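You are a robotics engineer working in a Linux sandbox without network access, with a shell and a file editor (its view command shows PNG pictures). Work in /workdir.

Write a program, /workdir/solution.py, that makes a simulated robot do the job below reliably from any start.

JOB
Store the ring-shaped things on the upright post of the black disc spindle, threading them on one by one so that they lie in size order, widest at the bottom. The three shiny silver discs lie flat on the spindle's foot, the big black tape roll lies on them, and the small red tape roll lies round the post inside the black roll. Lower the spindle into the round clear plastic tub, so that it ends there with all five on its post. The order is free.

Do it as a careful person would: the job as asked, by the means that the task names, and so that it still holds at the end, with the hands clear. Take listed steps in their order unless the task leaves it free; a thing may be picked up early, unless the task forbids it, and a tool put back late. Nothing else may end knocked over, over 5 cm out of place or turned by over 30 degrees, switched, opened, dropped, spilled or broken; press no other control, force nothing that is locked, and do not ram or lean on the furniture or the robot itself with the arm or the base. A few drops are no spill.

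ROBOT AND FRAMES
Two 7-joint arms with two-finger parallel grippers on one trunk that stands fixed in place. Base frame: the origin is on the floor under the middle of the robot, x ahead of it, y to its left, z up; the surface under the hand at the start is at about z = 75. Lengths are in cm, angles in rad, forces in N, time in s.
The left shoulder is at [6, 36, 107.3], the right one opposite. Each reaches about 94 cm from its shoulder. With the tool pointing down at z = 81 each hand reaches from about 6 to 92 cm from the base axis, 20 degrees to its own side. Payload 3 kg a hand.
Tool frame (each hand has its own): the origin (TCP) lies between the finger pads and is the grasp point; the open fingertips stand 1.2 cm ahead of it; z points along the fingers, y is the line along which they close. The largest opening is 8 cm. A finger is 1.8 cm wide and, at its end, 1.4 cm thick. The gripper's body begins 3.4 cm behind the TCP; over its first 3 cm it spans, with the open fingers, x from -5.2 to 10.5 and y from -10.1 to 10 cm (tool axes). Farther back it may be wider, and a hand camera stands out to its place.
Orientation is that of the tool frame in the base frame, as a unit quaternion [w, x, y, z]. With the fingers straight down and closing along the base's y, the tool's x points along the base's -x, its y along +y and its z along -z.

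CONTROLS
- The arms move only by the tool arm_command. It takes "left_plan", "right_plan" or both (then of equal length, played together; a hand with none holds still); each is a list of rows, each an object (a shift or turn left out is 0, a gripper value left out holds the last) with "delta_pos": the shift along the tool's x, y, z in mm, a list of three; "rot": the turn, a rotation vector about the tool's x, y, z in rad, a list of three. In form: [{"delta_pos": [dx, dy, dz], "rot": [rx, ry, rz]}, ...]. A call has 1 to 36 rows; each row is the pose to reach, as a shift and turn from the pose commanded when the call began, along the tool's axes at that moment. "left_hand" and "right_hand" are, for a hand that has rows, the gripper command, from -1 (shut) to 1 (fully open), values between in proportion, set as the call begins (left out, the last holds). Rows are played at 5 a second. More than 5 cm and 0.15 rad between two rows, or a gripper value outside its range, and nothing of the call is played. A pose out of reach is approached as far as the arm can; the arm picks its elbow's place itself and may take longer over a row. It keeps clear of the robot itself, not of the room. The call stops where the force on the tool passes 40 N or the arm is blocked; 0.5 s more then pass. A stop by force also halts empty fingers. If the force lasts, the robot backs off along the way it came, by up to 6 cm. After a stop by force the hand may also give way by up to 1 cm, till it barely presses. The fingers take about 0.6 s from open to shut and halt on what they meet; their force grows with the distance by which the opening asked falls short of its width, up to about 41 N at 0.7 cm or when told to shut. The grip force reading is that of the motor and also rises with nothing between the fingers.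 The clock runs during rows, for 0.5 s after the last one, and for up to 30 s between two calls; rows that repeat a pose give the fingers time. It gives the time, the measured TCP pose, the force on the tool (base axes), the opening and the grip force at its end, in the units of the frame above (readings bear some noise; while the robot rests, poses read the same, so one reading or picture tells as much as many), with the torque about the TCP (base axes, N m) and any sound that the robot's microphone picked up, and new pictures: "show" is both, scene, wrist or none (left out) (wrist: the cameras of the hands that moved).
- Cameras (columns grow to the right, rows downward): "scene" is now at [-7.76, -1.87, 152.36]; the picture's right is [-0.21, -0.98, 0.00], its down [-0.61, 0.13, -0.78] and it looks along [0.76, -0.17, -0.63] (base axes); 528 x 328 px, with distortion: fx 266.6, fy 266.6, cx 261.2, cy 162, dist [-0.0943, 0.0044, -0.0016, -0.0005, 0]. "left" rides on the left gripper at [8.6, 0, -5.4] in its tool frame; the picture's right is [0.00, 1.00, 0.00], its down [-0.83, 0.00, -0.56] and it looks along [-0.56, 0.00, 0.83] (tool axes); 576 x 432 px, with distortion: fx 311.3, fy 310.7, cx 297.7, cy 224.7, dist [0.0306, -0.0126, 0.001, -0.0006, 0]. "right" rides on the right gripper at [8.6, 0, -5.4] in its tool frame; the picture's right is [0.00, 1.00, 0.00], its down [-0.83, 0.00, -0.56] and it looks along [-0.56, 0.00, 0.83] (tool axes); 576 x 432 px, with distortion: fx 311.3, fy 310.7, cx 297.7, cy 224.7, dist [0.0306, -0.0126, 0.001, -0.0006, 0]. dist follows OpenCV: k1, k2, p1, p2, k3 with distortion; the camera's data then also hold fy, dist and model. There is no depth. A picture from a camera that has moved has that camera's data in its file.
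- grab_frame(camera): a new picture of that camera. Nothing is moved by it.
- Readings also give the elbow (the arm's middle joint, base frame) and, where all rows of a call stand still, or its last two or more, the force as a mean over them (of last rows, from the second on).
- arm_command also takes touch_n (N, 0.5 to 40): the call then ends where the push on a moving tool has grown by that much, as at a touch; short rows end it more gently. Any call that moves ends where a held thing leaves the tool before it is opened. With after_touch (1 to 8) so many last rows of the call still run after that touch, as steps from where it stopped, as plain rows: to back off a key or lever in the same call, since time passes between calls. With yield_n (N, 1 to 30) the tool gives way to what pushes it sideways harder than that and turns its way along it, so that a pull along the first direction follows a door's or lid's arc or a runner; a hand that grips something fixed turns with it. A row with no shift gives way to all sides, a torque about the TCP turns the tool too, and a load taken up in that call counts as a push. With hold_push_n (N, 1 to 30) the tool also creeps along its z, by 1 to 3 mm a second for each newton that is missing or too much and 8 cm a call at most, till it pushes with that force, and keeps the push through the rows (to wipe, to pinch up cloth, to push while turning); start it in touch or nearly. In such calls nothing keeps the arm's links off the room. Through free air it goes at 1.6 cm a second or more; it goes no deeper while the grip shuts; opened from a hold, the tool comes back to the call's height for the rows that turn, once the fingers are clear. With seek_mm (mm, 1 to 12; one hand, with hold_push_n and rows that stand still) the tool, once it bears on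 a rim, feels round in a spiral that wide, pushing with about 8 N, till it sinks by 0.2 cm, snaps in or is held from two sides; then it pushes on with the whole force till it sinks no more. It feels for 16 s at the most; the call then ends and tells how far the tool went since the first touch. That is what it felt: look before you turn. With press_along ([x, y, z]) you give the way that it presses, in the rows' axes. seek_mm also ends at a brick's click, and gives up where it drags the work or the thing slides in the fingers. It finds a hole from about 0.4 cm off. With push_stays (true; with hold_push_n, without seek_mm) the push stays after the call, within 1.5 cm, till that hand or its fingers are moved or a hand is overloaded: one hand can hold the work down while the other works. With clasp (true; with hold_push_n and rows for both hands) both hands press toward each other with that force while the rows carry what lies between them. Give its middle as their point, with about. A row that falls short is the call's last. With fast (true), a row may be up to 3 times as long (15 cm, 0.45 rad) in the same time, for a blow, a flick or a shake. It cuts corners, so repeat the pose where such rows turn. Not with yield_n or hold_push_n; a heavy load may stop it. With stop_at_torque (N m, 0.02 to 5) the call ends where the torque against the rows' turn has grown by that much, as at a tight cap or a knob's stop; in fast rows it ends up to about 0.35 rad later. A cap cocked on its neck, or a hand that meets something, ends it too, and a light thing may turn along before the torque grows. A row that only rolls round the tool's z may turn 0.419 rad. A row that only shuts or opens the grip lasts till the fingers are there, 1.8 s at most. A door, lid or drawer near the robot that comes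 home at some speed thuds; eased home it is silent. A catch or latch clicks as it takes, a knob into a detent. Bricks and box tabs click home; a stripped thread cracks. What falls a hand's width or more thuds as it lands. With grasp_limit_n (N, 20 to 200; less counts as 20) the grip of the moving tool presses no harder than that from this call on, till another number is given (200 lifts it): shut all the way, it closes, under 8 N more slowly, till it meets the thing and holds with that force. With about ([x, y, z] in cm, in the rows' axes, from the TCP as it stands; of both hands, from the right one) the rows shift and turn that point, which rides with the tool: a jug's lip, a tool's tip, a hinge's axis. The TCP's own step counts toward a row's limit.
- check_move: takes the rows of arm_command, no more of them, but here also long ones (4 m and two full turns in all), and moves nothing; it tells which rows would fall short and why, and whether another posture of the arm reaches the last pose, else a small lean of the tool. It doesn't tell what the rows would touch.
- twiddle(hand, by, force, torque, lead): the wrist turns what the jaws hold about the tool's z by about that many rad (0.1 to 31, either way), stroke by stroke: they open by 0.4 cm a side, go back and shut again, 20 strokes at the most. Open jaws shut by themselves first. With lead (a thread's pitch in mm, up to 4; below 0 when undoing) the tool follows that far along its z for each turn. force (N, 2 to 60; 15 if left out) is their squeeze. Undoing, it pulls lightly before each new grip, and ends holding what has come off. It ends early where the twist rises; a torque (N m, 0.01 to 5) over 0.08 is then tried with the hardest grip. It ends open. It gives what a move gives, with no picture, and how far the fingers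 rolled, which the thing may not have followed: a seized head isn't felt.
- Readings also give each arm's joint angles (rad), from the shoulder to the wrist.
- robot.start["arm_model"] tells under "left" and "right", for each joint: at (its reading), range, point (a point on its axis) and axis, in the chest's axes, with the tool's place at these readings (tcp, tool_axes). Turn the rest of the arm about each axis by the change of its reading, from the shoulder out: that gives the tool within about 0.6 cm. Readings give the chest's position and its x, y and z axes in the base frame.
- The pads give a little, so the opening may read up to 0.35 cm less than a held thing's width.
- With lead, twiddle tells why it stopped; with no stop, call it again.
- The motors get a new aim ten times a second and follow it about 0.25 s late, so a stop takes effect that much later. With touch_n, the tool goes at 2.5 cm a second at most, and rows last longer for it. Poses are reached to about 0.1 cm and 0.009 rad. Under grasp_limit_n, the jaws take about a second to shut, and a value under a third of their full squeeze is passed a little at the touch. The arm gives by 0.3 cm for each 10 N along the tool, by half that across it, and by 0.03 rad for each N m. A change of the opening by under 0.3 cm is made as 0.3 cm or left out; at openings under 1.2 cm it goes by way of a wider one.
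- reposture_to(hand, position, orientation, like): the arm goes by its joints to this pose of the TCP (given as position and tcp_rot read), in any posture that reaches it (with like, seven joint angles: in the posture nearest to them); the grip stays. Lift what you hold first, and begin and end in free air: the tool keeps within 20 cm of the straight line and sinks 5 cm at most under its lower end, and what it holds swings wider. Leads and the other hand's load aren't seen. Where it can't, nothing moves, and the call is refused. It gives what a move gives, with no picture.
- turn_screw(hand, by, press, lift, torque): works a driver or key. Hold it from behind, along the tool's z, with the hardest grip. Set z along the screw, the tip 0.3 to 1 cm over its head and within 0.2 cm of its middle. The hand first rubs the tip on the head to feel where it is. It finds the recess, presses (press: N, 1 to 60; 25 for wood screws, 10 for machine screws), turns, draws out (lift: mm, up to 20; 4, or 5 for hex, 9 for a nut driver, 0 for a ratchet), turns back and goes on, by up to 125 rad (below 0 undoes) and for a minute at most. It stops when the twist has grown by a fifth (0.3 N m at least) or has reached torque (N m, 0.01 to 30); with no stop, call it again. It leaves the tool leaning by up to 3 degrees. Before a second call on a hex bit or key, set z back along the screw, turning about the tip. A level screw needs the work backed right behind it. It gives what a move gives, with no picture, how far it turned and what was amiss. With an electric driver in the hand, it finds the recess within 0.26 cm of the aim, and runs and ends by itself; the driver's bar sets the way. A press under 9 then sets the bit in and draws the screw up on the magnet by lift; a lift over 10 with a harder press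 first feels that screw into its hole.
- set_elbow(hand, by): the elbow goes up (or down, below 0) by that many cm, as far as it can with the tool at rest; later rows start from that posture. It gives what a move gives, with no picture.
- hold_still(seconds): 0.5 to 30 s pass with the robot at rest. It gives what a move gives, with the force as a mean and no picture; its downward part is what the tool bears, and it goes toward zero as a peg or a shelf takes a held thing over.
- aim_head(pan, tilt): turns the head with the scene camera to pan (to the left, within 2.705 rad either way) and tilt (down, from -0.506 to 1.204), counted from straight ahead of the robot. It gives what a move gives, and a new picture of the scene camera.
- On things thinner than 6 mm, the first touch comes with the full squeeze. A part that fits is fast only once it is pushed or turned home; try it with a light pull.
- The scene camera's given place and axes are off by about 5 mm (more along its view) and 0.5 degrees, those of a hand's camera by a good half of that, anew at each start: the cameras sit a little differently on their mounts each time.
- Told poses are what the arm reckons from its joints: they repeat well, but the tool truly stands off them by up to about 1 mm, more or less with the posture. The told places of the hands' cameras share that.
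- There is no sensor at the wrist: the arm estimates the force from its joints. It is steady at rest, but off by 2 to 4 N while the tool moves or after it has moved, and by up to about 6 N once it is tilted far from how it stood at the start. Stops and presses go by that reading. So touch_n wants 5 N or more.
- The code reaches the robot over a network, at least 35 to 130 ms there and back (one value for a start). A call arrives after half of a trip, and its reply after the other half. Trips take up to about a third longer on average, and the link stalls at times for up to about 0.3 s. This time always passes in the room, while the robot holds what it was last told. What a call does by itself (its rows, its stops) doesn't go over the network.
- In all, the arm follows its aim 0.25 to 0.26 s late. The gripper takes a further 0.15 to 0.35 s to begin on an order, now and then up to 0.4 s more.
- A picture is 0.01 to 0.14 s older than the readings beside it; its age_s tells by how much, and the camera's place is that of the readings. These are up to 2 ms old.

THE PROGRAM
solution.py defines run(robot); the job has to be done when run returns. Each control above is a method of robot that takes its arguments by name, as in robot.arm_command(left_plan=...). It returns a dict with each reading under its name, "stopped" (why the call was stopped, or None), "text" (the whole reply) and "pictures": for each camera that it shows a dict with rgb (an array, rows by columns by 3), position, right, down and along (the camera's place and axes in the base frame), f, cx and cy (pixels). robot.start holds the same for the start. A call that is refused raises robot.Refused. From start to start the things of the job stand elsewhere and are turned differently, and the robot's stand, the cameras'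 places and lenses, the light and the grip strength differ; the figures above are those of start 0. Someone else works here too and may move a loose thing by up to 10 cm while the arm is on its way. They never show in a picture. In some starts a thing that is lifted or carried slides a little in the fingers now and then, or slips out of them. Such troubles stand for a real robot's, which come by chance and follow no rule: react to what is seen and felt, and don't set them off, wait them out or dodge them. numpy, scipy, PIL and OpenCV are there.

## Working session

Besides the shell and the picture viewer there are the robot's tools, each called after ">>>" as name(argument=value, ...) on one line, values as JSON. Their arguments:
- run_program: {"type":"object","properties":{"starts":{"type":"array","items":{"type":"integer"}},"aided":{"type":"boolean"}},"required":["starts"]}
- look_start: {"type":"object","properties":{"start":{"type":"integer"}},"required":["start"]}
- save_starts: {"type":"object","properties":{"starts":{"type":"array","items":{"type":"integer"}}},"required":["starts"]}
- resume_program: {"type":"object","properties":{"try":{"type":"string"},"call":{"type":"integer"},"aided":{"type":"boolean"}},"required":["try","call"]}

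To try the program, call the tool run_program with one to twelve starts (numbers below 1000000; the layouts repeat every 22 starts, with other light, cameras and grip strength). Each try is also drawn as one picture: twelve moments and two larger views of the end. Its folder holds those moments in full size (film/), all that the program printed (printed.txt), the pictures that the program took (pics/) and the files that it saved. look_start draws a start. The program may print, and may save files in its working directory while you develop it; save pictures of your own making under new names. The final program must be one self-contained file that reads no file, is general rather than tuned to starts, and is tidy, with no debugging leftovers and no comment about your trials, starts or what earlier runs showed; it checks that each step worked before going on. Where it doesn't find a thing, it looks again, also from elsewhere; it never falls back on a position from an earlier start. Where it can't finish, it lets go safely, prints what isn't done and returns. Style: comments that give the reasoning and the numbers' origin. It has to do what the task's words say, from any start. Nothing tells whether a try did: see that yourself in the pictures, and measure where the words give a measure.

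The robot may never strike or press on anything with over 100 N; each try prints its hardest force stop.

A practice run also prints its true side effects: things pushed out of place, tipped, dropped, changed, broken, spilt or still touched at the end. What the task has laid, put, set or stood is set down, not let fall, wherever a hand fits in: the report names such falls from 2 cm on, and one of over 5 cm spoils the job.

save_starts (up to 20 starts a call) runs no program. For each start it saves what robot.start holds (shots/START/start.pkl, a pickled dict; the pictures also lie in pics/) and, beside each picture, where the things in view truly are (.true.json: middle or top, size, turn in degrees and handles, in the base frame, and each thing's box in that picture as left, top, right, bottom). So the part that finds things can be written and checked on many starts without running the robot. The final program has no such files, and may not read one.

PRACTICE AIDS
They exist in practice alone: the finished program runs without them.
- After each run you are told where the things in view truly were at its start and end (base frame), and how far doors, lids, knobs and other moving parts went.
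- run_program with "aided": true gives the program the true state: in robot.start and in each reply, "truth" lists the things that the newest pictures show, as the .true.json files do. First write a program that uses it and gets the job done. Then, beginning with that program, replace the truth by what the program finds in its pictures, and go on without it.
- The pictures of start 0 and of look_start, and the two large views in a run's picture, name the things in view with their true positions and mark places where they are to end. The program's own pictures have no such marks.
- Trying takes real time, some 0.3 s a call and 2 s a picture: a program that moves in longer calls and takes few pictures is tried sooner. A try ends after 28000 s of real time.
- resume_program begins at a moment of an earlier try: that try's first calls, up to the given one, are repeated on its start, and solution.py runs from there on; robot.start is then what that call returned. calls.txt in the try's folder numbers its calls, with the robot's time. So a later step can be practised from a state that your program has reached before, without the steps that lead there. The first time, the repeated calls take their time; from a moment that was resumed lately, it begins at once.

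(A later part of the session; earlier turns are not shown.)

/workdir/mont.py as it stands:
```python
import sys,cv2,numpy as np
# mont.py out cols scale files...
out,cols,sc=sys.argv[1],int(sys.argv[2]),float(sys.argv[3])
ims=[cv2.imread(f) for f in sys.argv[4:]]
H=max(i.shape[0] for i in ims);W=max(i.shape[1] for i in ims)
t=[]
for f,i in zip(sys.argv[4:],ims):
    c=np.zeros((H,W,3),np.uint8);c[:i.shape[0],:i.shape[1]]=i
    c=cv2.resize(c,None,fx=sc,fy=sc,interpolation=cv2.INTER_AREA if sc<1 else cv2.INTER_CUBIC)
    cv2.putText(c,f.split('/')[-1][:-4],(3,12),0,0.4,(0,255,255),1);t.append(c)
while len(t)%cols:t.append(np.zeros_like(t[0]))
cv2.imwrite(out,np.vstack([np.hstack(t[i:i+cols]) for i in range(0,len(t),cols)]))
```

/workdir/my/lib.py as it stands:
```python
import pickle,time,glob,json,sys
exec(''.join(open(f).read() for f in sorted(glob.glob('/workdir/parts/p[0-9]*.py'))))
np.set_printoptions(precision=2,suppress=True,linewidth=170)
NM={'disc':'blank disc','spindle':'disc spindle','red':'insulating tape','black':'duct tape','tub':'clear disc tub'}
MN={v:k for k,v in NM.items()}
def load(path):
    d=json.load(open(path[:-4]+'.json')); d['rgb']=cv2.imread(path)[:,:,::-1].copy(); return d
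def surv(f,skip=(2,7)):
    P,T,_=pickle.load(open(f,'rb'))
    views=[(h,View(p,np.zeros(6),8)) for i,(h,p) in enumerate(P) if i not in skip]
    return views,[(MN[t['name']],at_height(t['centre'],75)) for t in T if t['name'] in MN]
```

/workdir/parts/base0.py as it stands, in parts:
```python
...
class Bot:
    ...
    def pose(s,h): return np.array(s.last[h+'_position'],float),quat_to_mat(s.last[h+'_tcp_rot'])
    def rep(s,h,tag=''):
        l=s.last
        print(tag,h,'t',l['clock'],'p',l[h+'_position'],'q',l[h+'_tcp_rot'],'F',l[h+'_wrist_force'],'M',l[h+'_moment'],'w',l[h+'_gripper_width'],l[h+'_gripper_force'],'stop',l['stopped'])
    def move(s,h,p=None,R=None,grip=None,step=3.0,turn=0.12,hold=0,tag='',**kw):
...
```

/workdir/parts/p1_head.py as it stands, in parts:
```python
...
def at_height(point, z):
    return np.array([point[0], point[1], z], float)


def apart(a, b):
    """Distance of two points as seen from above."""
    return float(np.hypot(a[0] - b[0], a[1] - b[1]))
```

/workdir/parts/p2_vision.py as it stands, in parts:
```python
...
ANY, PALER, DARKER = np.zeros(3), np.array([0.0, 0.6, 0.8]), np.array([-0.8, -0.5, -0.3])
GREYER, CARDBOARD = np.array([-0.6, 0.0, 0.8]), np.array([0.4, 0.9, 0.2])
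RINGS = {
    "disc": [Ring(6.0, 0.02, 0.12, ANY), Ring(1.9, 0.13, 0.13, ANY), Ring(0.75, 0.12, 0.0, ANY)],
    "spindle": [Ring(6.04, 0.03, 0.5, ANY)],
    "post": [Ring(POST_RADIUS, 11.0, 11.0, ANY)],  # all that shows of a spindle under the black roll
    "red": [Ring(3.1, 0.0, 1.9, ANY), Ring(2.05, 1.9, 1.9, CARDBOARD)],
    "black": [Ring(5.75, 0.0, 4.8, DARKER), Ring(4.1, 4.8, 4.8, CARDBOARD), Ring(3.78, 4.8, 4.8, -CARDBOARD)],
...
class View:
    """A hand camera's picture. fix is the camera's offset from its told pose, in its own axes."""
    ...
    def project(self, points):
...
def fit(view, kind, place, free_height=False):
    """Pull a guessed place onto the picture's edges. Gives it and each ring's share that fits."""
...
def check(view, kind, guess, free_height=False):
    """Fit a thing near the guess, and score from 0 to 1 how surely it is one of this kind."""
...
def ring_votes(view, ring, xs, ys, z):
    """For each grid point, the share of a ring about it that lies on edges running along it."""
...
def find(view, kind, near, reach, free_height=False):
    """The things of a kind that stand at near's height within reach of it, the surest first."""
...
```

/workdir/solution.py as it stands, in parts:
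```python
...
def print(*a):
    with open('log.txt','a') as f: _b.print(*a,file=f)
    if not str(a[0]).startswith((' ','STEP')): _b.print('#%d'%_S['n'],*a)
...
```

View /workdir/runs/018_start2/film.png

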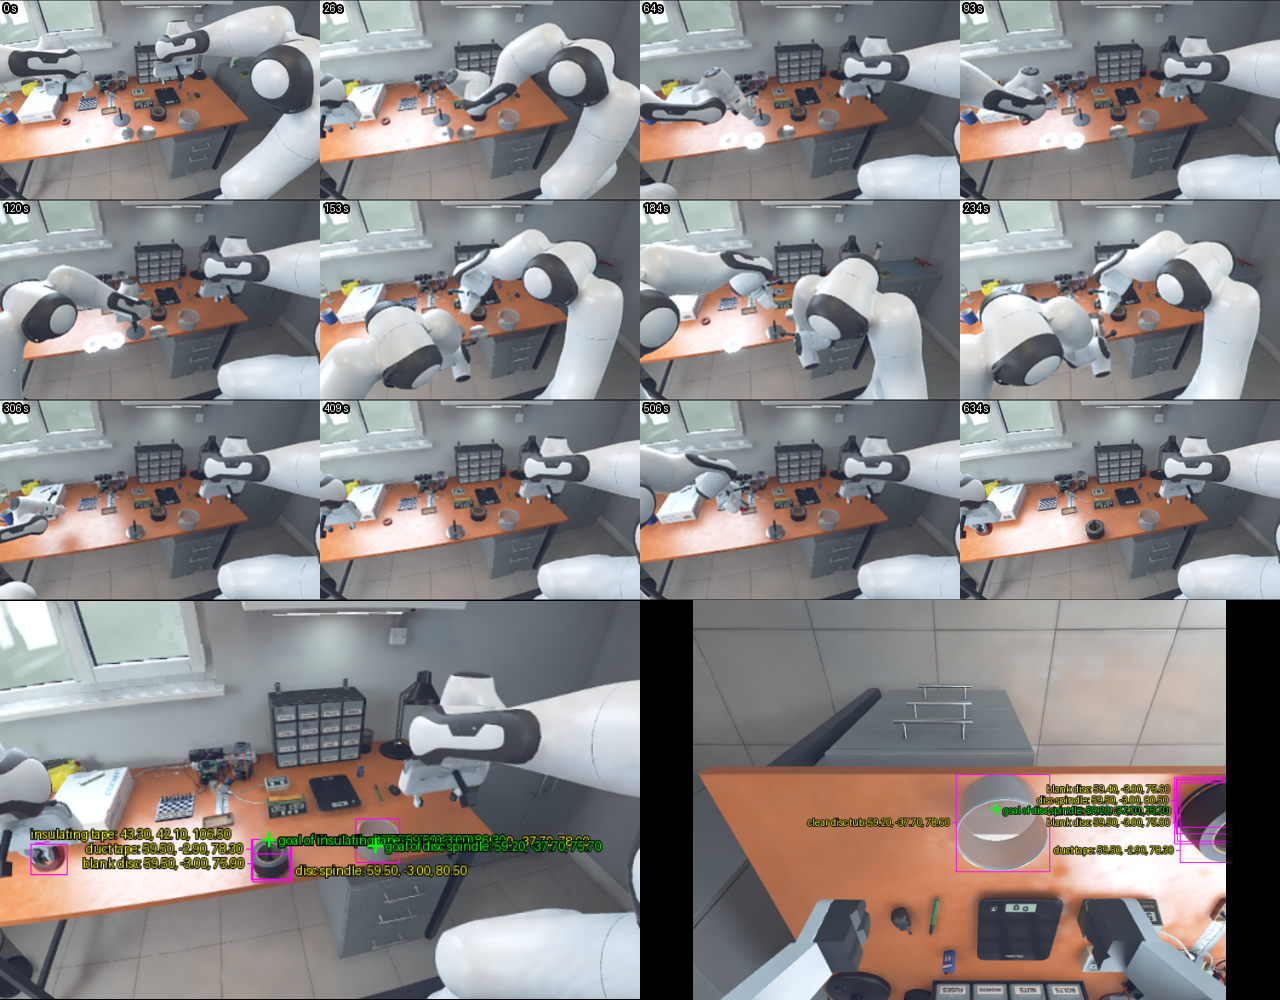

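```bash
cd /workdir && for d in runs/017_* runs/018_*; do echo $d; grep -A9 "STEP.*move_roll ('red'" $d/log.txt | grep -E "w[56]\.|see.*red" | cut -c1-150 | head -6; done; ls my; cat parts/base0.py | head -70
```

```text
runs/017_start1
runs/017_start101
runs/018_start0
  see #148 pic182 red [70.27 37.3  74.98] moved 0.09 score 1.00 true [70.3, 37.4] z75.0 tilt 0 err 0.11
    #150 arm l p[69.94, 37.33, 76.69] F[-3.6, -0.4, 1.1] w6.04   
    #151 arm l p[55.11, -0.18, 89.15] F[-1.8, -0.9, 0.7] w6.04   
    #152 arm l p[53.95, -3.0, 89.16] F[-2.4, -0.4, 0.7] w6.04   
  see #153 pic188 red [54.31 -2.97 87.42] moved 0.04 score 1.00 true [54.3, -3.0] z87.5 tilt 1 err 0.03
runs/018_start2
  see #152 pic187 red [78.32 43.06 74.99] moved 0.09 score 1.00 true [78.3, 43.1] z75.0 tilt 0 err 0.04
    #154 arm l p[78.02, 43.27, 76.69] F[4.3, -3.0, 0.3] w6.0   
    #155 arm l p[63.28, 6.67, 89.15] F[1.4, -1.6, 0.0] w6.0   
    #156 arm l p[59.3, -2.85, 89.16] F[1.7, -1.0, -1.2] w6.0   
  see #157 pic193 red [59.58 -3.07 87.4 ] moved 0.03 score 1.00 true [59.6, -3.0] z87.4 tilt 1 err 0.07
  see #186 pic231 red [77.43 41.6  74.96] moved 0.11 score 1.00 true [77.4, 41.6] z75.0 tilt 0 err 0.03
runs/018_start3
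  see #146 pic179 red [62.49 39.26 75.03] moved 0.03 score 1.00 true [62.5, 39.3] z75.0 tilt 0 err 0.04
    #148 arm l p[62.13, 39.24, 76.81] F[-0.1, -2.5, 0.8] w6.07   
    #149 arm l p[54.5, -0.21, 89.08] F[0.0, -0.7, 0.1] w6.07   
    #150 arm l p[54.03, -3.03, 89.18] F[0.0, -0.6, -0.7] w6.07   
  see #151 pic185 red [54.36 -2.92 87.42] moved 0.08 score 1.00 true [54.4, -2.9] z87.3 tilt 0 err 0.05
runs/018_start4
  see #152 pic186 red [63.17 27.78 75.05] moved 0.11 score 1.00 true [63.2, 27.8] z75.0 tilt 0 err 0.04
    #154 arm l p[62.92, 27.8, 76.73] F[-1.2, -1.7, -0.6] w6.0   
    #155 arm l p[53.82, -7.04, 89.16] F[-2.9, -0.8, -0.4] w6.0   
  see #156 pic191 red [54.08 -7.09 87.47] moved 0.03 score 1.00 true [54.1, -7.0] z87.4 tilt 0 err 0.09
    #157 arm l p[53.99, -7.09, 89.14] F[-2.9, -1.6, -0.1] w6.0   
runs/018_start5
  see #147 pic180 red [65.21 24.82 75.06] moved 0.14 score 1.00 true [65.2, 24.9] z75.0 tilt 0 err 0.08
    #149 arm l p[64.91, 24.83, 76.71] F[-0.3, -1.4, -0.1] w6.1   
    #150 arm l p[49.02, 0.17, 89.33] F[-1.0, -0.9, -0.8] w6.1   
  see #151 pic185 red [49.31  0.06 87.66] moved 0.09 score 1.00 true [49.3, 0.1] z87.6 tilt 0 err 0.04
    #152 arm l p[49.07, 0.08, 89.33] F[-1.2, -0.3, -0.7] w6.1   
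runs/018_start6
  see #167 pic208 red [70.9  49.39 75.01] moved 0.04 score 1.00 true [70.8, 49.4] z75.0 tilt 0 err 0.10
    #169 arm l p[70.59, 49.33, 76.66] F[0.8, -1.3, 2.8] w6.08   
    #170 arm l p[57.29, 11.83, 89.35] F[1.0, 0.8, 1.0] w6.08   
    #171 arm l p[53.82, 2.11, 89.17] F[1.9, -1.1, -1.2] w6.08   
  see #172 pic214 red [54.12  2.21 87.61] moved 0.05 score 1.00 true [54.0, 2.1] z87.6 tilt 0 err 0.16
a.png
b.png
ed.py
exp2.py
exp3.py
lib.py
t1.py
t2.py
t3.py
t4.py
t5.py
t6.py
t7.py
import numpy as np, cv2, pickle
from scipy.spatial.transform import Rotation as Rot
from scipy.optimize import least_squares

def quat_to_mat(q): return Rot.from_quat([q[1],q[2],q[3],q[0]]).as_matrix()
def mat_to_quat(R):
    x,y,z,w=Rot.from_matrix(R).as_quat(); return [float(w),float(x),float(y),float(z)]
def rx(a): return Rot.from_rotvec([a,0,0]).as_matrix()
def ry(a): return Rot.from_rotvec([0,a,0]).as_matrix()
def rz(a): return Rot.from_rotvec([0,0,a]).as_matrix()
DOWN=np.diag([-1.,1.,-1.])
rad=np.radians
def frame(z,x):
    z=np.array(z,float);z/=np.linalg.norm(z);x=np.array(x,float);x-=z*(x@z);x/=np.linalg.norm(x)
    return np.column_stack([x,np.cross(z,x),z])
class Kin:
    def __init__(s,start,hand):
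        m=start['arm_model'][hand]; C=np.array(start['chest axes']).T; c=np.array(start['chest position'])
        s.at=np.array(m['at']); s.rng=np.array(m['range']); s.pt=np.array(m['point'])@C.T+c
        s.ax=np.array(m['axis'])@C.T; s.ax/=np.linalg.norm(s.ax,axis=1)[:,None]
        s.tcp=C@np.array(m['tcp'])+c; s.R=C@np.array(m['tool_axes']).T
    def fk(s,q):
        R=np.eye(3);t=np.zeros(3);P=[];A=[]
        Ms=Rot.from_rotvec(s.ax*(np.array(q)-s.at)[:,None]).as_matrix()
        for p,a,M in zip(s.pt,s.ax,Ms):
            P.append(R@p+t);A.append(R@a)
            t=t+R@(p-M@p);R=R@M
        return R@s.tcp+t,R@s.R,np.array(P),np.array(A)
    def ik(s,p,R,q,it=80):
        q=np.array(q,float);mid=s.rng.mean(1);half=(s.rng[:,1]-s.rng[:,0])/2
        for i in range(it):
            pp,RR,P,A=s.fk(q)
            e=np.r_[(p-pp)/30,Rot.from_matrix(R@RR.T).as_rotvec()]
            J=np.vstack([np.cross(A,pp-P).T/30,A.T])
            Ji=J.T@np.linalg.inv(J@J.T+1e-3*np.eye(6))
            u=(q-mid)/half
            d=Ji@e+((np.eye(7)-Ji@J)@(-u**5*0.6) if i<it-10 else 0)
            d*=min(1,0.3/(np.abs(d).max()+1e-9))
            q=np.clip(q+d,s.rng[:,0],s.rng[:,1])
        return q,np.linalg.norm(e),np.min(np.minimum(q-s.rng[:,0],s.rng[:,1]-q))
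class Bot:
    def __init__(s,robot):
        s.r=robot;s.last=robot.start
    def pose(s,h): return np.array(s.last[h+'_position'],float),quat_to_mat(s.last[h+'_tcp_rot'])
    def rep(s,h,tag=''):
        l=s.last
        print(tag,h,'t',l['clock'],'p',l[h+'_position'],'q',l[h+'_tcp_rot'],'F',l[h+'_wrist_force'],'M',l[h+'_moment'],'w',l[h+'_gripper_width'],l[h+'_gripper_force'],'stop',l['stopped'])
    def move(s,h,p=None,R=None,grip=None,step=3.0,turn=0.12,hold=0,tag='',**kw):
        p0,R0=s.pose(h)
        p=p0 if p is None else np.array(p,float); R=R0 if R is None else R
        d=R0.T@(p-p0); w=Rot.from_matrix(R0.T@R).as_rotvec()
        n=max(1,int(np.ceil(max(np.linalg.norm(d)/step,np.linalg.norm(w)/turn))))
        if n+hold>36:
            s.move(h,(p+p0)/2,R0@Rot.from_rotvec(w/2).as_matrix(),grip,step,turn,**{k:v for k,v in kw.items() if k!='show'})
            if s.last['stopped']: return s.last
            return s.move(h,p,R,grip,step,turn,hold,tag,**kw)
        rows=[{'delta_pos':(10*d*k/n).tolist(),'rot':(w*k/n).tolist()} for k in range(1,n+1)]
        rows+=[rows[-1]]*hold
        a={h+'_plan':rows}
        if grip is not None: a[h+'_hand']=float(np.clip(grip/4-1,-1,1))
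        s.last=s.r.arm_command(**a,**kw); s.rep(h,tag); return s.last
    def repost(s,h,p,R,like=None):
        kw={} if like is None else {'like':[float(x) for x in like]}
        s.last=s.r.reposture_to(hand=h,position=[float(x) for x in p],orientation=mat_to_quat(R),**kw); s.rep(h,'repost'); print(s.last[h+'_joint angles'],s.last[h+'_elbow'])
    def pic(s,c): return s.r.grab_frame(camera=c)['pictures'][c]
CAM_P=np.array([8.6,0,-5.4]); CAM_A=np.array([-0.5635,0,0.8261])
def view(target,dist,R): return np.array(target,float)-R@(CAM_A*dist+CAM_P)
def truth(rep,name): return [np.array(t['centre']) for t in rep['truth'] if t['name']==name]grep: runs/017_start1/log.txt: No such file or directory
grep: runs/017_start101/log.txt: No such file or directory
```

```bash
cd /workdir && ls runs/018_start2/pics | grep png | sed -n 28,60p | tr '\n' ' '; python mont.py my/a.png 2 1 $(ls runs/018_start2/pics/*.png | grep -E "/(18[678]|19[234])_")
```

```text
127_left.png 133_left.png 146_right.png 151_right.png 153_right.png 155_right.png 158_right.png 162_right.png 164_right.png 166_right.png 172_right.png 181_left.png 187_left.png 201_left.png 203_left.png 205_left.png 207_left.png 210_right.png 212_right.png 214_right.png 216_right.png 221_left.png 231_left.png 233_left.png 235_left.png 237_left.png 240_right.png 242_right.png 245_right.png 247_right.png 252_left.png 263_left.png 266_left.png 
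```

```bash
cd /workdir && cat > my/exp4.py <<'EOF'

def run(robot):
    b=Bot(robot); h='left'
    def red():
        r=robot.grab_frame(camera=h)
        t=[t for t in r['truth'] if t['name']=='insulating tape']
        print('   red',[(x['centre'],x.get('tilt'),x.get('turn')) for x in t]); return np.array(t[0]['centre'])
    b.rep(h)
    for k in range(2):
        c=red(); p,R=b.pose(h)
        f=R[:,2]*[1,1,0]; f/=np.linalg.norm(f)
        g=np.r_[c[:2],76.7]-0.3*f
        b.move(h,g,step=0.5); b.move(h,grip=0)
        b.move(h,g+[0,0,1.5],step=0.5); red()
        for i in range(3):
            b.last=robot.hold_still(seconds=8); b.rep(h,'hold'); red()
        b.move(h,g+[0,0,4.5],step=0.5); red()
        for i in range(2):
            b.last=robot.hold_still(seconds=8); b.rep(h,'hold'); red()
        if b.last[h+'_gripper_width']>5: b.move(h,g,step=0.3,touch_n=6)
        b.move(h,grip=8); b.move(h,g+[0,0,4])
EOF
cat parts/base0.py my/exp4.py > solution.py
```

```text
(no output)
```

>>> resume_program(try="018_start2", call=186, aided=true)

```text
start 2: the program ran to its end; ended at 527 s after 40 calls; force stops 0; side effects: none; picture: runs/019_start2/film.png
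truly, at the start (base frame, cm): blank disc middle [59.0, 25.7, 75.1], turned 155.0 degrees; disc spindle middle [72.5, 5.0, 80.5], turned -90.0 degrees; blank disc middle [59.5, 4.0, 75.1], turned -90.0 degrees; blank disc middle [57.5, -9.5, 75.1], turned 87.0 degrees; duct tape middle [71.0, -20.4, 77.4], turned -74.0 degrees; insulating tape middle [78.3, 43.1, 75.9], turned 168.0 degrees; clear disc tub middle [59.2, -37.7, 78.6], turned 162.0 degrees; clock reset key middle [81.5, -15.0, 76.7], slid to -0.0 (shut 0.0, open 0.2); clock plus one minute key middle [81.5, -12.6, 76.7], slid to -0.0 (shut 0.0, open 0.2); kitchen scale tare button middle [81.9, -37.5, 76.9], slid to -0.0 (shut 0.0, open 0.2); clock lever middle [85.8, -12.0, 80.0], turned to 3.5 degrees (shut -4.0, open 4.0); clock start and pause key middle [81.5, -10.2, 76.7], slid to -0.0 (shut 0.0, open 0.2); spare white queen middle [82.2, 10.5, 76.5], turned -90.0 degrees; wooden piece tray middle [83.2, 13.5, 75.7], turned -86.0 degrees; chess clock middle [84.5, -12.0, 77.3], turned -90.0 degrees
truly, at the end (base frame, cm): blank disc middle [59.5, -3.0, 75.9], turned 154.0 degrees; disc spindle middle [59.5, -3.0, 80.5], turned -90.0 degrees; blank disc middle [59.4, -3.0, 75.7], turned -91.0 degrees; blank disc middle [59.5, -3.0, 75.8], turned 88.0 degrees; duct tape middle [71.0, -20.4, 77.4], turned -74.0 degrees; insulating tape middle [77.6, 41.5, 75.9], turned 165.0 degrees; clear disc tub middle [59.2, -37.7, 78.6], turned 162.0 degrees; white rook middle [89.6, 35.3, 77.0], turned -61.0 degrees; white knight middle [89.5, 33.8, 77.0], turned 14.0 degrees; white pawn middle [91.1, 35.5, 76.8], turned -97.0 degrees; white bishop middle [89.6, 32.3, 77.1], turned -61.0 degrees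; white pawn middle [91.2, 33.9, 76.8], turned -91.0 degrees; white queen middle [89.6, 30.8, 77.2], turned -78.0 degrees; white pawn middle [91.2, 32.3, 76.8], turned -64.0 degrees; white king middle [89.6, 29.2, 77.3], turned -90.0 degrees; white pawn middle [91.2, 30.7, 76.8], turned -112.0 degrees
truly, parts that move: clock reset key slides from 0 (shut) to 2 (open) mm: -0 at the start, -0 to -0 on the way, -0 at the end; clock plus one minute key slides from 0 (shut) to 2 (open) mm: -0 at the start, -0 to -0 on the way, -0 at the end; kitchen scale tare button slides from 0 (shut) to 2 (open) mm: -0 at the start, -0 to -0 on the way, -0 at the end; clock lever turns from -4 (shut) to 4 (open) degrees: 3.5 at the start, 3.5 to 3.5 on the way, 3.5 at the end; clock start and pause key slides from 0 (shut) to 2 (open) mm: -0 at the start, -0 to -0 on the way, -0 at the end
5, 80.5], 0, None)]
 left t 469.7 p [77.15, 41.69, 76.76] q [0.102, 0.889, -0.238, 0.377] F [3.2, -4.5, 0.4] M [0.26, -0.02, 0.19] w 5.96 21.6 stop None
 left t 470.9 p [77.14, 41.76, 76.71] q [0.101, 0.889, -0.238, 0.377] F [2.3, -4.8, 0.6] M [0.29, -0.12, 0.26] w 8.0 0.1 stop None
 left t 471.9 p [77.13, 41.72, 80.71] q [0.101, 0.889, -0.238, 0.377] F [2.7, -1.9, -1.2] M [0.01, -0.12, -0.27] w 8.0 0.1 stop None
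   red [([77.5, 41.5, 75.9], 0, None)]
 left t 474.3 p [77.18, 41.66, 76.66] q [0.102, 0.889, -0.239, 0.377] F [2.6, -3.9, -1.1] M [0.2, -0.12, 0.12] w 8.0 0.0 stop None
 left t 475.9 p [77.19, 41.66, 76.68] q [0.101, 0.889, -0.238, 0.377] F [2.6, -3.8, -0.9] M [0.2, -0.12, 0.12] w 5.96 22.2 stop None
 left t 477.3 p [77.3, 41.7, 78.28] q [0.102, 0.889, -0.239, 0.377] F [2.6, -3.6, -0.3] M [0.16, -0.11, -0.12] w 5.88 21.0 stop None
   red [([77.6, 41.6, 75.9], 0, None)]
hold left t 485.9 p [77.29, 41.7, 78.25] q [0.101, 0.889, -0.238, 0.377] F [2.7, -3.4, 0.4] M [0.18, -0.12, -0.1] w 5.88 20.8 stop None
   red [([77.6, 41.5, 75.9], 0, None)]
hold left t 494.6 p [77.29, 41.7, 78.25] q [0.101, 0.889, -0.238, 0.377] F [2.6, -3.4, 0.4] M [0.16, -0.13, -0.12] w 5.88 20.6 stop None
   red [([77.6, 41.5, 75.9], 0, None)]
hold left t 503.2 p [77.28, 41.7, 78.25] q [0.101, 0.889, -0.238, 0.377] F [2.5, -3.3, 0.4] M [0.17, -0.14, -0.11] w 5.88 20.6 stop None
   red [([77.6, 41.5, 75.9], 0, None)]
 left t 505.0 p [77.24, 41.65, 81.17] q [0.102, 0.889, -0.239, 0.377] F [3.9, -2.1, -1.2] M [0.16, 0.08, -0.3] w 5.88 20.3 stop None
   red [([77.5, 41.5, 78.9], 0, None)]
hold left t 513.6 p [77.24, 41.64, 81.16] q [0.102, 0.889, -0.239, 0.377] F [4.1, -2.3, -1.2] M [0.19, 0.07, -0.28] w 5.88 20.4 stop None
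   red [([77.5, 41.5, 78.9], 0, None)]
hold left t 522.2 p [77.24, 41.64, 81.16] q [0.102, 0.889, -0.239, 0.377] F [4.1, -2.4, -1.2] M [0.18, 0.08, -0.28] w 5.88 20.3 stop None
   red [([77.5, 41.5, 78.9], 0, None)]
 left t 525.4 p [77.3, 41.67, 78.22] q [0.101, 0.889, -0.239, 0.377] F [3.0, -2.0, -0.4] M [0.03, 0.04, 0.01] w 5.88 20.8 stop stopped in row 12 (left hand): the force on the tool changed by as much as was asked; the commanded pose now lies on the row's line, as far along as the tool got
 left t 526.5 p [77.3, 41.67, 78.22] q [0.101, 0.889, -0.238, 0.377] F [3.0, -2.0, -0.3] M [-0.01, 0.05, 0.04] w 7.98 0.0 stop None
 left t 527.3 p [77.16, 41.56, 80.66] q [0.101, 0.889, -0.239, 0.376] F [3.2, -2.3, -1.6] M [0.05, -0.04, -0.22] w 7.98 0.1 stop None
```

```bash
cd /workdir && cat runs/019_start2/printed.txt | sed 's/q \[[^]]*\]//; s/M \[[^]]*\]//' | cut -c1-170 | head -24
```

```text
 left t 415.5 p [77.23, 41.72, 80.67]  F [2.2, -2.0, 0.6]  w 7.96 0.0 stop None
   red [([77.4, 41.6, 75.9], 0, None)]
 left t 417.7 p [77.1, 41.81, 76.67]  F [1.7, -1.3, 0.8]  w 7.96 0.1 stop None
 left t 419.4 p [77.11, 41.82, 76.68]  F [1.7, -1.3, 0.8]  w 5.96 21.9 stop None
 left t 420.7 p [77.16, 41.75, 78.19]  F [3.5, -3.6, -1.5]  w 5.96 22.3 stop None
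   red [([77.5, 41.6, 77.5], 0, None)]
hold left t 429.4 p [77.16, 41.75, 78.19]  F [3.9, -3.4, -1.7]  w 5.96 21.8 stop None
   red [([77.5, 41.6, 77.5], 0, None)]
hold left t 438.0 p [77.16, 41.75, 78.18]  F [3.9, -3.4, -1.7]  w 5.96 21.8 stop None
   red [([77.5, 41.6, 77.5], 0, None)]
hold left t 446.6 p [77.16, 41.75, 78.18]  F [3.9, -3.3, -1.8]  w 5.96 21.7 stop None
   red [([77.5, 41.6, 77.5], 0, None)]
 left t 448.6 p [77.13, 41.76, 81.24]  F [3.0, -2.5, -2.8]  w 5.96 21.7 stop None
   red [([77.5, 41.6, 80.5], 0, None)]
hold left t 457.3 p [77.13, 41.74, 81.22]  F [3.0, -2.6, -2.6]  w 5.96 22.0 stop None
   red [([77.5, 41.5, 80.5], 0, None)]
hold left t 465.9 p [77.13, 41.74, 81.22]  F [3.1, -2.5, -2.7]  w 5.96 21.8 stop None
   red [([77.5, 41.5, 80.5], 0, None)]
 left t 469.7 p [77.15, 41.69, 76.76]  F [3.2, -4.5, 0.4]  w 5.96 21.6 stop None
 left t 470.9 p [77.14, 41.76, 76.71]  F [2.3, -4.8, 0.6]  w 8.0 0.1 stop None
 left t 471.9 p [77.13, 41.72, 80.71]  F [2.7, -1.9, -1.2]  w 8.0 0.1 stop None
   red [([77.5, 41.5, 75.9], 0, None)]
 left t 474.3 p [77.18, 41.66, 76.66]  F [2.6, -3.9, -1.1]  w 8.0 0.0 stop None
 left t 475.9 p [77.19, 41.66, 76.68]  F [2.6, -3.8, -0.9]  w 5.96 22.2 stop None
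```

```bash
cd /workdir && printf 'def run(robot):\n    pass\n' > solution.py; grep -H "MISS.*post" runs/018_*/log.txt | cut -c1-100; for s in 0 3 4 6; do ls runs/018_start$s/pics/*.png | tail -32 | xargs -n1 basename | tr '\n' ' '; echo; done
```

```text
runs/018_start0/log.txt:  MISS #185 pic226 post [54.07 -3.13 75.  ] [0.77 0.03] Sight(place=array([5
runs/018_start2/log.txt:  MISS #157 pic193 post [59.52 -2.95 75.  ] [1.] Sight(place=array([59.53, -
runs/018_start2/log.txt:  MISS #280 pic353 post [59.44 -2.99 75.  ] [0.77 0.44] Sight(place=array([5
runs/018_start3/log.txt:  MISS #176 pic214 post [54.34 -2.92 75.  ] [0.52 0.44] Sight(place=array([5
runs/018_start3/log.txt:  MISS #201 pic249 post [54.35 -2.98 75.  ] [0.52 0.41] Sight(place=array([5
runs/018_start3/log.txt:  MISS #227 pic285 post [54.35 -2.96 75.  ] [0.61 0.38] Sight(place=array([5
runs/018_start3/log.txt:  MISS #253 pic321 post [54.35 -2.97 75.  ] [0.65 0.44] Sight(place=array([5
runs/018_start3/log.txt:  MISS #279 pic357 post [54.35 -2.93 75.  ] [0.68 0.41] Sight(place=array([5
runs/018_start4/log.txt:  MISS #181 pic220 post [54.25 -7.03 75.  ] [0.84 0.09] Sight(place=array([5
runs/018_start4/log.txt:  MISS #224 pic281 post [54.17 -7.02 75.  ] [0.61 0.44] Sight(place=array([5
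runs/018_start4/log.txt:  MISS #276 pic347 post [54.27 -7.   75.  ] [0.84 0.03] Sight(place=array([5
runs/018_start4/log.txt:  MISS #319 pic408 post [54.16 -7.02 75.  ] [0.65 0.47] Sight(place=array([5
runs/018_start4/log.txt:  MISS #371 pic474 post [54.28 -7.03 75.  ] [0.58 0.44] Sight(place=array([5
runs/018_start5/log.txt:  MISS #176 pic214 post [49.44 -0.04 75.  ] [0.55 0.38] Sight(place=array([4
runs/018_start5/log.txt:  MISS #219 pic275 post [49.39  0.04 75.  ] [0.68 0.22] Sight(place=array([4
runs/018_start5/log.txt:  MISS #263 pic337 post [49.43  0.1  75.  ] [0.61 0.38] Sight(place=array([4
runs/018_start6/log.txt:  MISS #197 pic243 post [54.19  2.14 75.  ] [0.61 0.44] Sight(place=array([5
runs/018_start6/log.txt:  MISS #240 pic304 post [54.13  2.16 75.  ] [0.87 0.03] Sight(place=array([5
runs/018_start6/log.txt:  MISS #284 pic366 post [54.18  2.14 75.  ] [0.71 0.12] Sight(place=array([5
runs/018_start6/log.txt:  MISS #328 pic428 post [53.93  2.1  75.  ] [0.71 0.09] Sight(place=array([5
155_right.png 157_right.png 159_right.png 162_right.png 167_right.png 176_left.png 182_left.png 191_left.png 196_right.png 200_right.png 210_right.png 213_right.png 217_right.png 221_left.png 223_left.png 225_left.png 227_left.png 231_right.png 234_right.png 236_right.png 238_right.png 242_left.png 244_left.png 246_left.png 248_left.png 251_right.png 253_right.png 256_right.png 258_right.png 262_right.png 266_right.png 277_right.png 
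234_right.png 238_right.png 241_left.png 243_left.png 245_left.png 247_left.png 252_right.png 254_right.png 256_right.png 258_right.png 262_right.png 266_right.png 269_left.png 271_left.png 273_left.png 275_left.png 280_right.png 282_right.png 284_right.png 286_right.png 290_right.png 294_right.png 297_left.png 299_left.png 301_left.png 303_left.png 308_right.png 310_right.png 312_right.png 314_right.png 317_right.png 322_right.png 
322_left.png 324_left.png 326_left.png 328_left.png 331_right.png 333_right.png 335_right.png 338_right.png 341_left.png 343_left.png 345_left.png 347_left.png 351_right.png 353_right.png 355_right.png 357_right.png 361_right.png 365_right.png 368_left.png 370_left.png 372_left.png 374_left.png 378_right.png 380_right.png 382_right.png 384_right.png 389_left.png 393_left.png 402_left.png 406_left.png 410_left.png 419_left.png 
290_right.png 293_right.png 295_right.png 297_right.png 300_left.png 302_left.png 305_left.png 307_left.png 310_right.png 312_right.png 314_right.png 316_right.png 320_right.png 324_right.png 327_left.png 329_left.png 331_left.png 333_left.png 337_right.png 339_right.png 341_right.png 343_right.png 347_left.png 349_left.png 351_left.png 353_left.png 356_right.png 358_right.png 360_right.png 362_right.png 366_right.png 370_right.png 
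```

>>> resume_program(try="018_start2", call=193)

```text
start 2: the program ran to its end; ended at 440 s after 0 calls; force stops 0; side effects: none; picture: runs/020_start2/film.png
truly, at the start (base frame, cm): blank disc middle [59.0, 25.7, 75.1], turned 155.0 degrees; disc spindle middle [72.5, 5.0, 80.5], turned -90.0 degrees; blank disc middle [59.5, 4.0, 75.1], turned -90.0 degrees; blank disc middle [57.5, -9.5, 75.1], turned 87.0 degrees; duct tape middle [71.0, -20.4, 77.4], turned -74.0 degrees; insulating tape middle [78.3, 43.1, 75.9], turned 168.0 degrees; clear disc tub middle [59.2, -37.7, 78.6], turned 162.0 degrees; clock reset key middle [81.5, -15.0, 76.7], slid to -0.0 (shut 0.0, open 0.2); clock plus one minute key middle [81.5, -12.6, 76.7], slid to -0.0 (shut 0.0, open 0.2); kitchen scale tare button middle [81.9, -37.5, 76.9], slid to -0.0 (shut 0.0, open 0.2); clock lever middle [85.8, -12.0, 80.0], turned to 3.5 degrees (shut -4.0, open 4.0); clock start and pause key middle [81.5, -10.2, 76.7], slid to -0.0 (shut 0.0, open 0.2); spare white queen middle [82.2, 10.5, 76.5], turned -90.0 degrees; wooden piece tray middle [83.2, 13.5, 75.7], turned -86.0 degrees; chess clock middle [84.5, -12.0, 77.3], turned -90.0 degrees
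truly, at the end (base frame, cm): blank disc middle [59.5, -3.0, 75.9], turned 154.0 degrees; disc spindle middle [59.5, -3.0, 80.5], turned -90.0 degrees; blank disc middle [59.4, -3.0, 75.6], turned -91.0 degrees; blank disc middle [59.5, -3.0, 75.8], turned 88.0 degrees; duct tape middle [71.0, -20.4, 77.4], turned -74.0 degrees; insulating tape middle [62.9, 5.1, 76.4], turned 165.0 degrees; clear disc tub middle [59.2, -37.7, 78.6], turned 162.0 degrees
truly, parts that move: clock reset key slides from 0 (shut) to 2 (open) mm: -0 at the start, -0 to -0 on the way, -0 at the end; clock plus one minute key slides from 0 (shut) to 2 (open) mm: -0 at the start, -0 to -0 on the way, -0 at the end; kitchen scale tare button slides from 0 (shut) to 2 (open) mm: -0 at the start, -0 to -0 on the way, -0 at the end; clock lever turns from -4 (shut) to 4 (open) degrees: 3.5 at the start, 3.5 to 3.5 on the way, 3.5 at the end; clock start and pause key slides from 0 (shut) to 2 (open) mm: -0 at the start, -0 to -0 on the way, -0 at the end
```

```bash
cd /workdir; cat runs/018_start3/pics/234_right.json; cat > my/t8.py <<'EOF'
exec(open('/workdir/my/lib.py').read())
SP={0:(54.3,-3.0),3:(54.4,-2.9),4:(54.2,-7.0),5:(49.4,0.05),6:(54.1,2.1),2:(59.5,-3)}
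tiles=[];fs=[]
for s in (0,3,4,5,6):
    n=0
    for f in sorted(glob.glob(f'runs/018_start{s}/pics/*.png')):
        d=json.load(open(f[:-4]+'.json'))
        if 'scene' in f: continue
        p=np.array(d['position'])
        if abs(p[2]-105.4)<0.5 and abs(apart(p,SP[s])-8.6)<0.6:
            fs.append((s,f)); n+=1
            if n>1: continue
            v=View(load(f),np.zeros(6),8); c=v.project(np.array([[*SP[s],81.]]))[0].astype(int)
            im=cv2.imread(f)[max(0,c[1]-80):max(0,c[1]-80)+160,c[0]-80:c[0]+80]
            tiles.append(cv2.resize(im,None,fx=2.5,fy=2.5,interpolation=cv2.INTER_CUBIC))
print(fs); pickle.dump((fs,SP),open('my/posts.pkl','wb'))
tiles.append(cv2.resize(cv2.imread(fs[0][1]),(400,400)))
cv2.imwrite('my/a.png',np.vstack([np.hstack(tiles[:3]),np.hstack(tiles[3:6])]))
EOF
python my/t8.py
```

```text
{"position": [50.15, -35.94, 104.67], "right": [0.0011, 1.0, 0.0051], "down": [0.9872, -0.002, 0.1593], "along": [0.1593, 0.0048, -0.9872], "f": 311.3, "cx": 297.7, "cy": 224.7, "fy": 310.7, "dist": [0.0306, -0.0126, 0.001, -0.0006, 0], "model": "radial", "age_s": 0.046}[(0, 'runs/018_start0/pics/191_left.png'), (0, 'runs/018_start0/pics/210_right.png'), (0, 'runs/018_start0/pics/217_right.png'), (0, 'runs/018_start0/pics/266_right.png'), (3, 'runs/018_start3/pics/192_left.png'), (3, 'runs/018_start3/pics/211_right.png'), (3, 'runs/018_start3/pics/238_right.png'), (3, 'runs/018_start3/pics/266_right.png'), (3, 'runs/018_start3/pics/294_right.png'), (3, 'runs/018_start3/pics/322_right.png'), (4, 'runs/018_start4/pics/197_left.png'), (4, 'runs/018_start4/pics/216_right.png'), (4, 'runs/018_start4/pics/263_right.png'), (4, 'runs/018_start4/pics/301_right.png'), (4, 'runs/018_start4/pics/319_left.png'), (4, 'runs/018_start4/pics/365_right.png'), (4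, 'runs/018_start4/pics/402_left.png'), (4, 'runs/018_start4/pics/419_left.png'), (5, 'runs/018_start5/pics/191_left.png'), (5, 'runs/018_start5/pics/210_right.png'), (5, 'runs/018_start5/pics/257_right.png'), (5, 'runs/018_start5/pics/304_right.png'), (5, 'runs/018_start5/pics/351_right.png'), (6, 'runs/018_start6/pics/212_left.png'), (6, 'runs/018_start6/pics/230_right.png'), (6, 'runs/018_start6/pics/277_right.png'), (6, 'runs/018_start6/pics/324_right.png'), (6, 'runs/018_start6/pics/370_right.png')]
```

View /workdir/my/a.png

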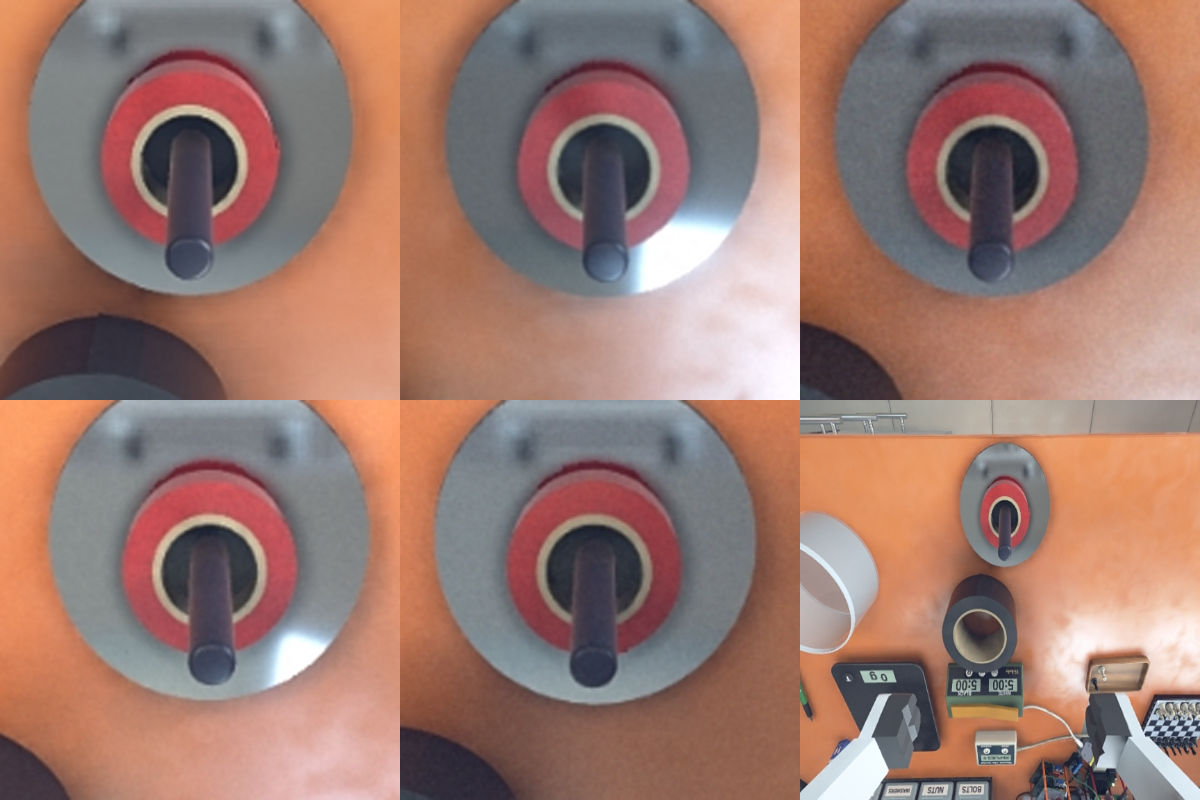

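```bash
cd /workdir && sed -i 's/if n>1: continue/if n!=2: continue/; s/fs\[0\]\[1\]/fs[1][1]/' my/t8.py && python my/t8.py >/dev/null
```

```text
(no output)
```

View /workdir/my/a.png

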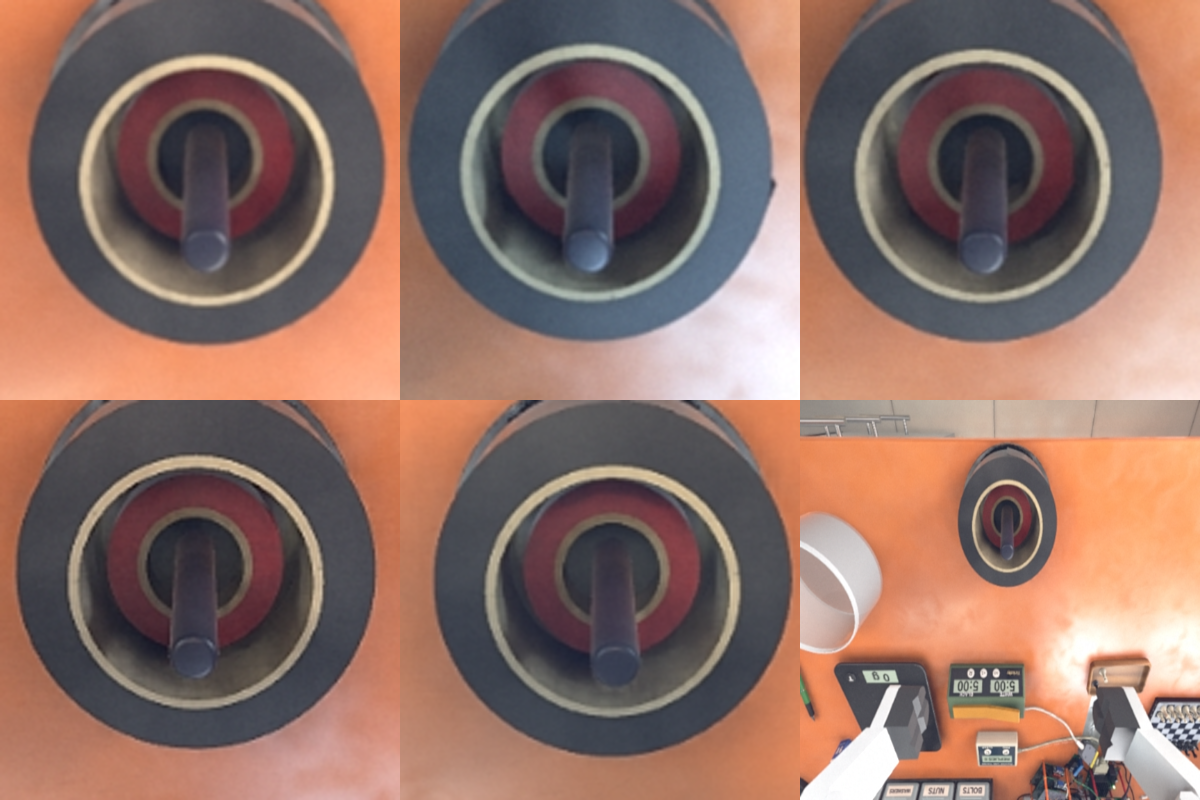

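```bash
cd /workdir && cat > my/t9.py <<'EOF'
exec(open('/workdir/my/lib.py').read())
fs,SP=pickle.load(open('my/posts.pkl','rb'))
seen=set(); F=[]
for s,f in fs:
    if s in seen: F.append((s,f))
    seen.add(s)
v=View(load('runs/018_start2/pics/187_left.png'),np.zeros(6),6)
near=np.array([59.52,-2.95,75]); span=np.arange(-8.5,8.5,.2)
vo=ring_votes(v,RINGS['post'][0],near[0]+span,near[1]+span,75); print(vo[37:49,37:49].round(2)); print(check(v,'post',near))
_o=outline
for name,tr,tf in [('any/any',ANY,ANY),('grey/grey',GREYER,GREYER),('any/b',ANY,np.array([-.9,0,.45])),('b/b',np.array([-.85,-.1,.5]),np.array([-.85,-.1,.5]))]:
    def outline(view,kind,place):
        r=_o(view,kind,place)
        if kind=='post': r[3][r[4]==0]=tr; r[3][r[4]==1]=tf
        return r
    S=[];E=[]
    for s,f in F:
        v=View(load(f),np.zeros(6),8)
        b=find(v,'black',np.array([*SP[s],75.96]),2,True)[0].place
        p,sh=fit(v,'post',at_height(b,b[2]-.96)); S.append(sh);E.append((p-b)[:2])
    S=np.array(S);E=np.array(E);print(name,'min',S.min(0),'mean',S.mean(0),'off',E.mean(0),E.std(0),np.abs(E).max(0))
EOF
python my/t9.py; python mont.py my/a.png 2 1 runs/018_start2/pics/187_left.png runs/018_start0/pics/200_right.png
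```

```text
[[-0.06  0.1   0.32  0.31  0.16 -0.09 -0.25 -0.09  0.27  0.49  0.49  0.22]
 [ 0.17  0.17  0.22  0.17 -0.03 -0.31 -0.43 -0.29 -0.02  0.17  0.12 -0.13]
 [ 0.36  0.28  0.08 -0.13 -0.23 -0.26 -0.32 -0.34 -0.27 -0.21 -0.22 -0.25]
 [ 0.34  0.21 -0.08 -0.32 -0.22  0.04  0.05 -0.06 -0.22 -0.36 -0.37 -0.25]
 [ 0.28  0.07 -0.19 -0.26 -0.01  0.34  0.43  0.31  0.05 -0.23 -0.33 -0.21]
 [ 0.28  0.02 -0.23 -0.1   0.27  0.57  0.67  0.53  0.2  -0.17 -0.26 -0.12]
 [ 0.23  0.05 -0.2  -0.04  0.36  0.67  0.72  0.48  0.06 -0.29 -0.31 -0.16]
 [ 0.21  0.13 -0.04  0.03  0.26  0.46  0.43  0.24 -0.07 -0.34 -0.37 -0.26]
 [ 0.2   0.13  0.08  0.12  0.13  0.13  0.03 -0.05 -0.15 -0.23 -0.2  -0.14]
 [ 0.07  0.07  0.11  0.11  0.06 -0.01 -0.12 -0.2  -0.25 -0.21 -0.07  0.  ]
 [ 0.02  0.04  0.04  0.01  0.01 -0.02 -0.1  -0.12 -0.08 -0.01  0.1   0.11]
 [-0.01 -0.04 -0.07 -0.05 -0.02 -0.05 -0.05  0.13  0.35  0.41  0.37  0.21]]
Sight(place=array([59.49, -2.72, 75.  ]), score=np.float64(1.0))Traceback (most recent call last):
  File "/workdir/my/t9.py", line 19, in <module>
    b=find(v,'black',np.array([*SP[s],75.96]),2,True)[0].place
      ~~~~~~~~~~~~~~~~~~~~~~~~~~~~~~~~~~~~~~~~~~~~~~~^^^
IndexError: list index out of range
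```

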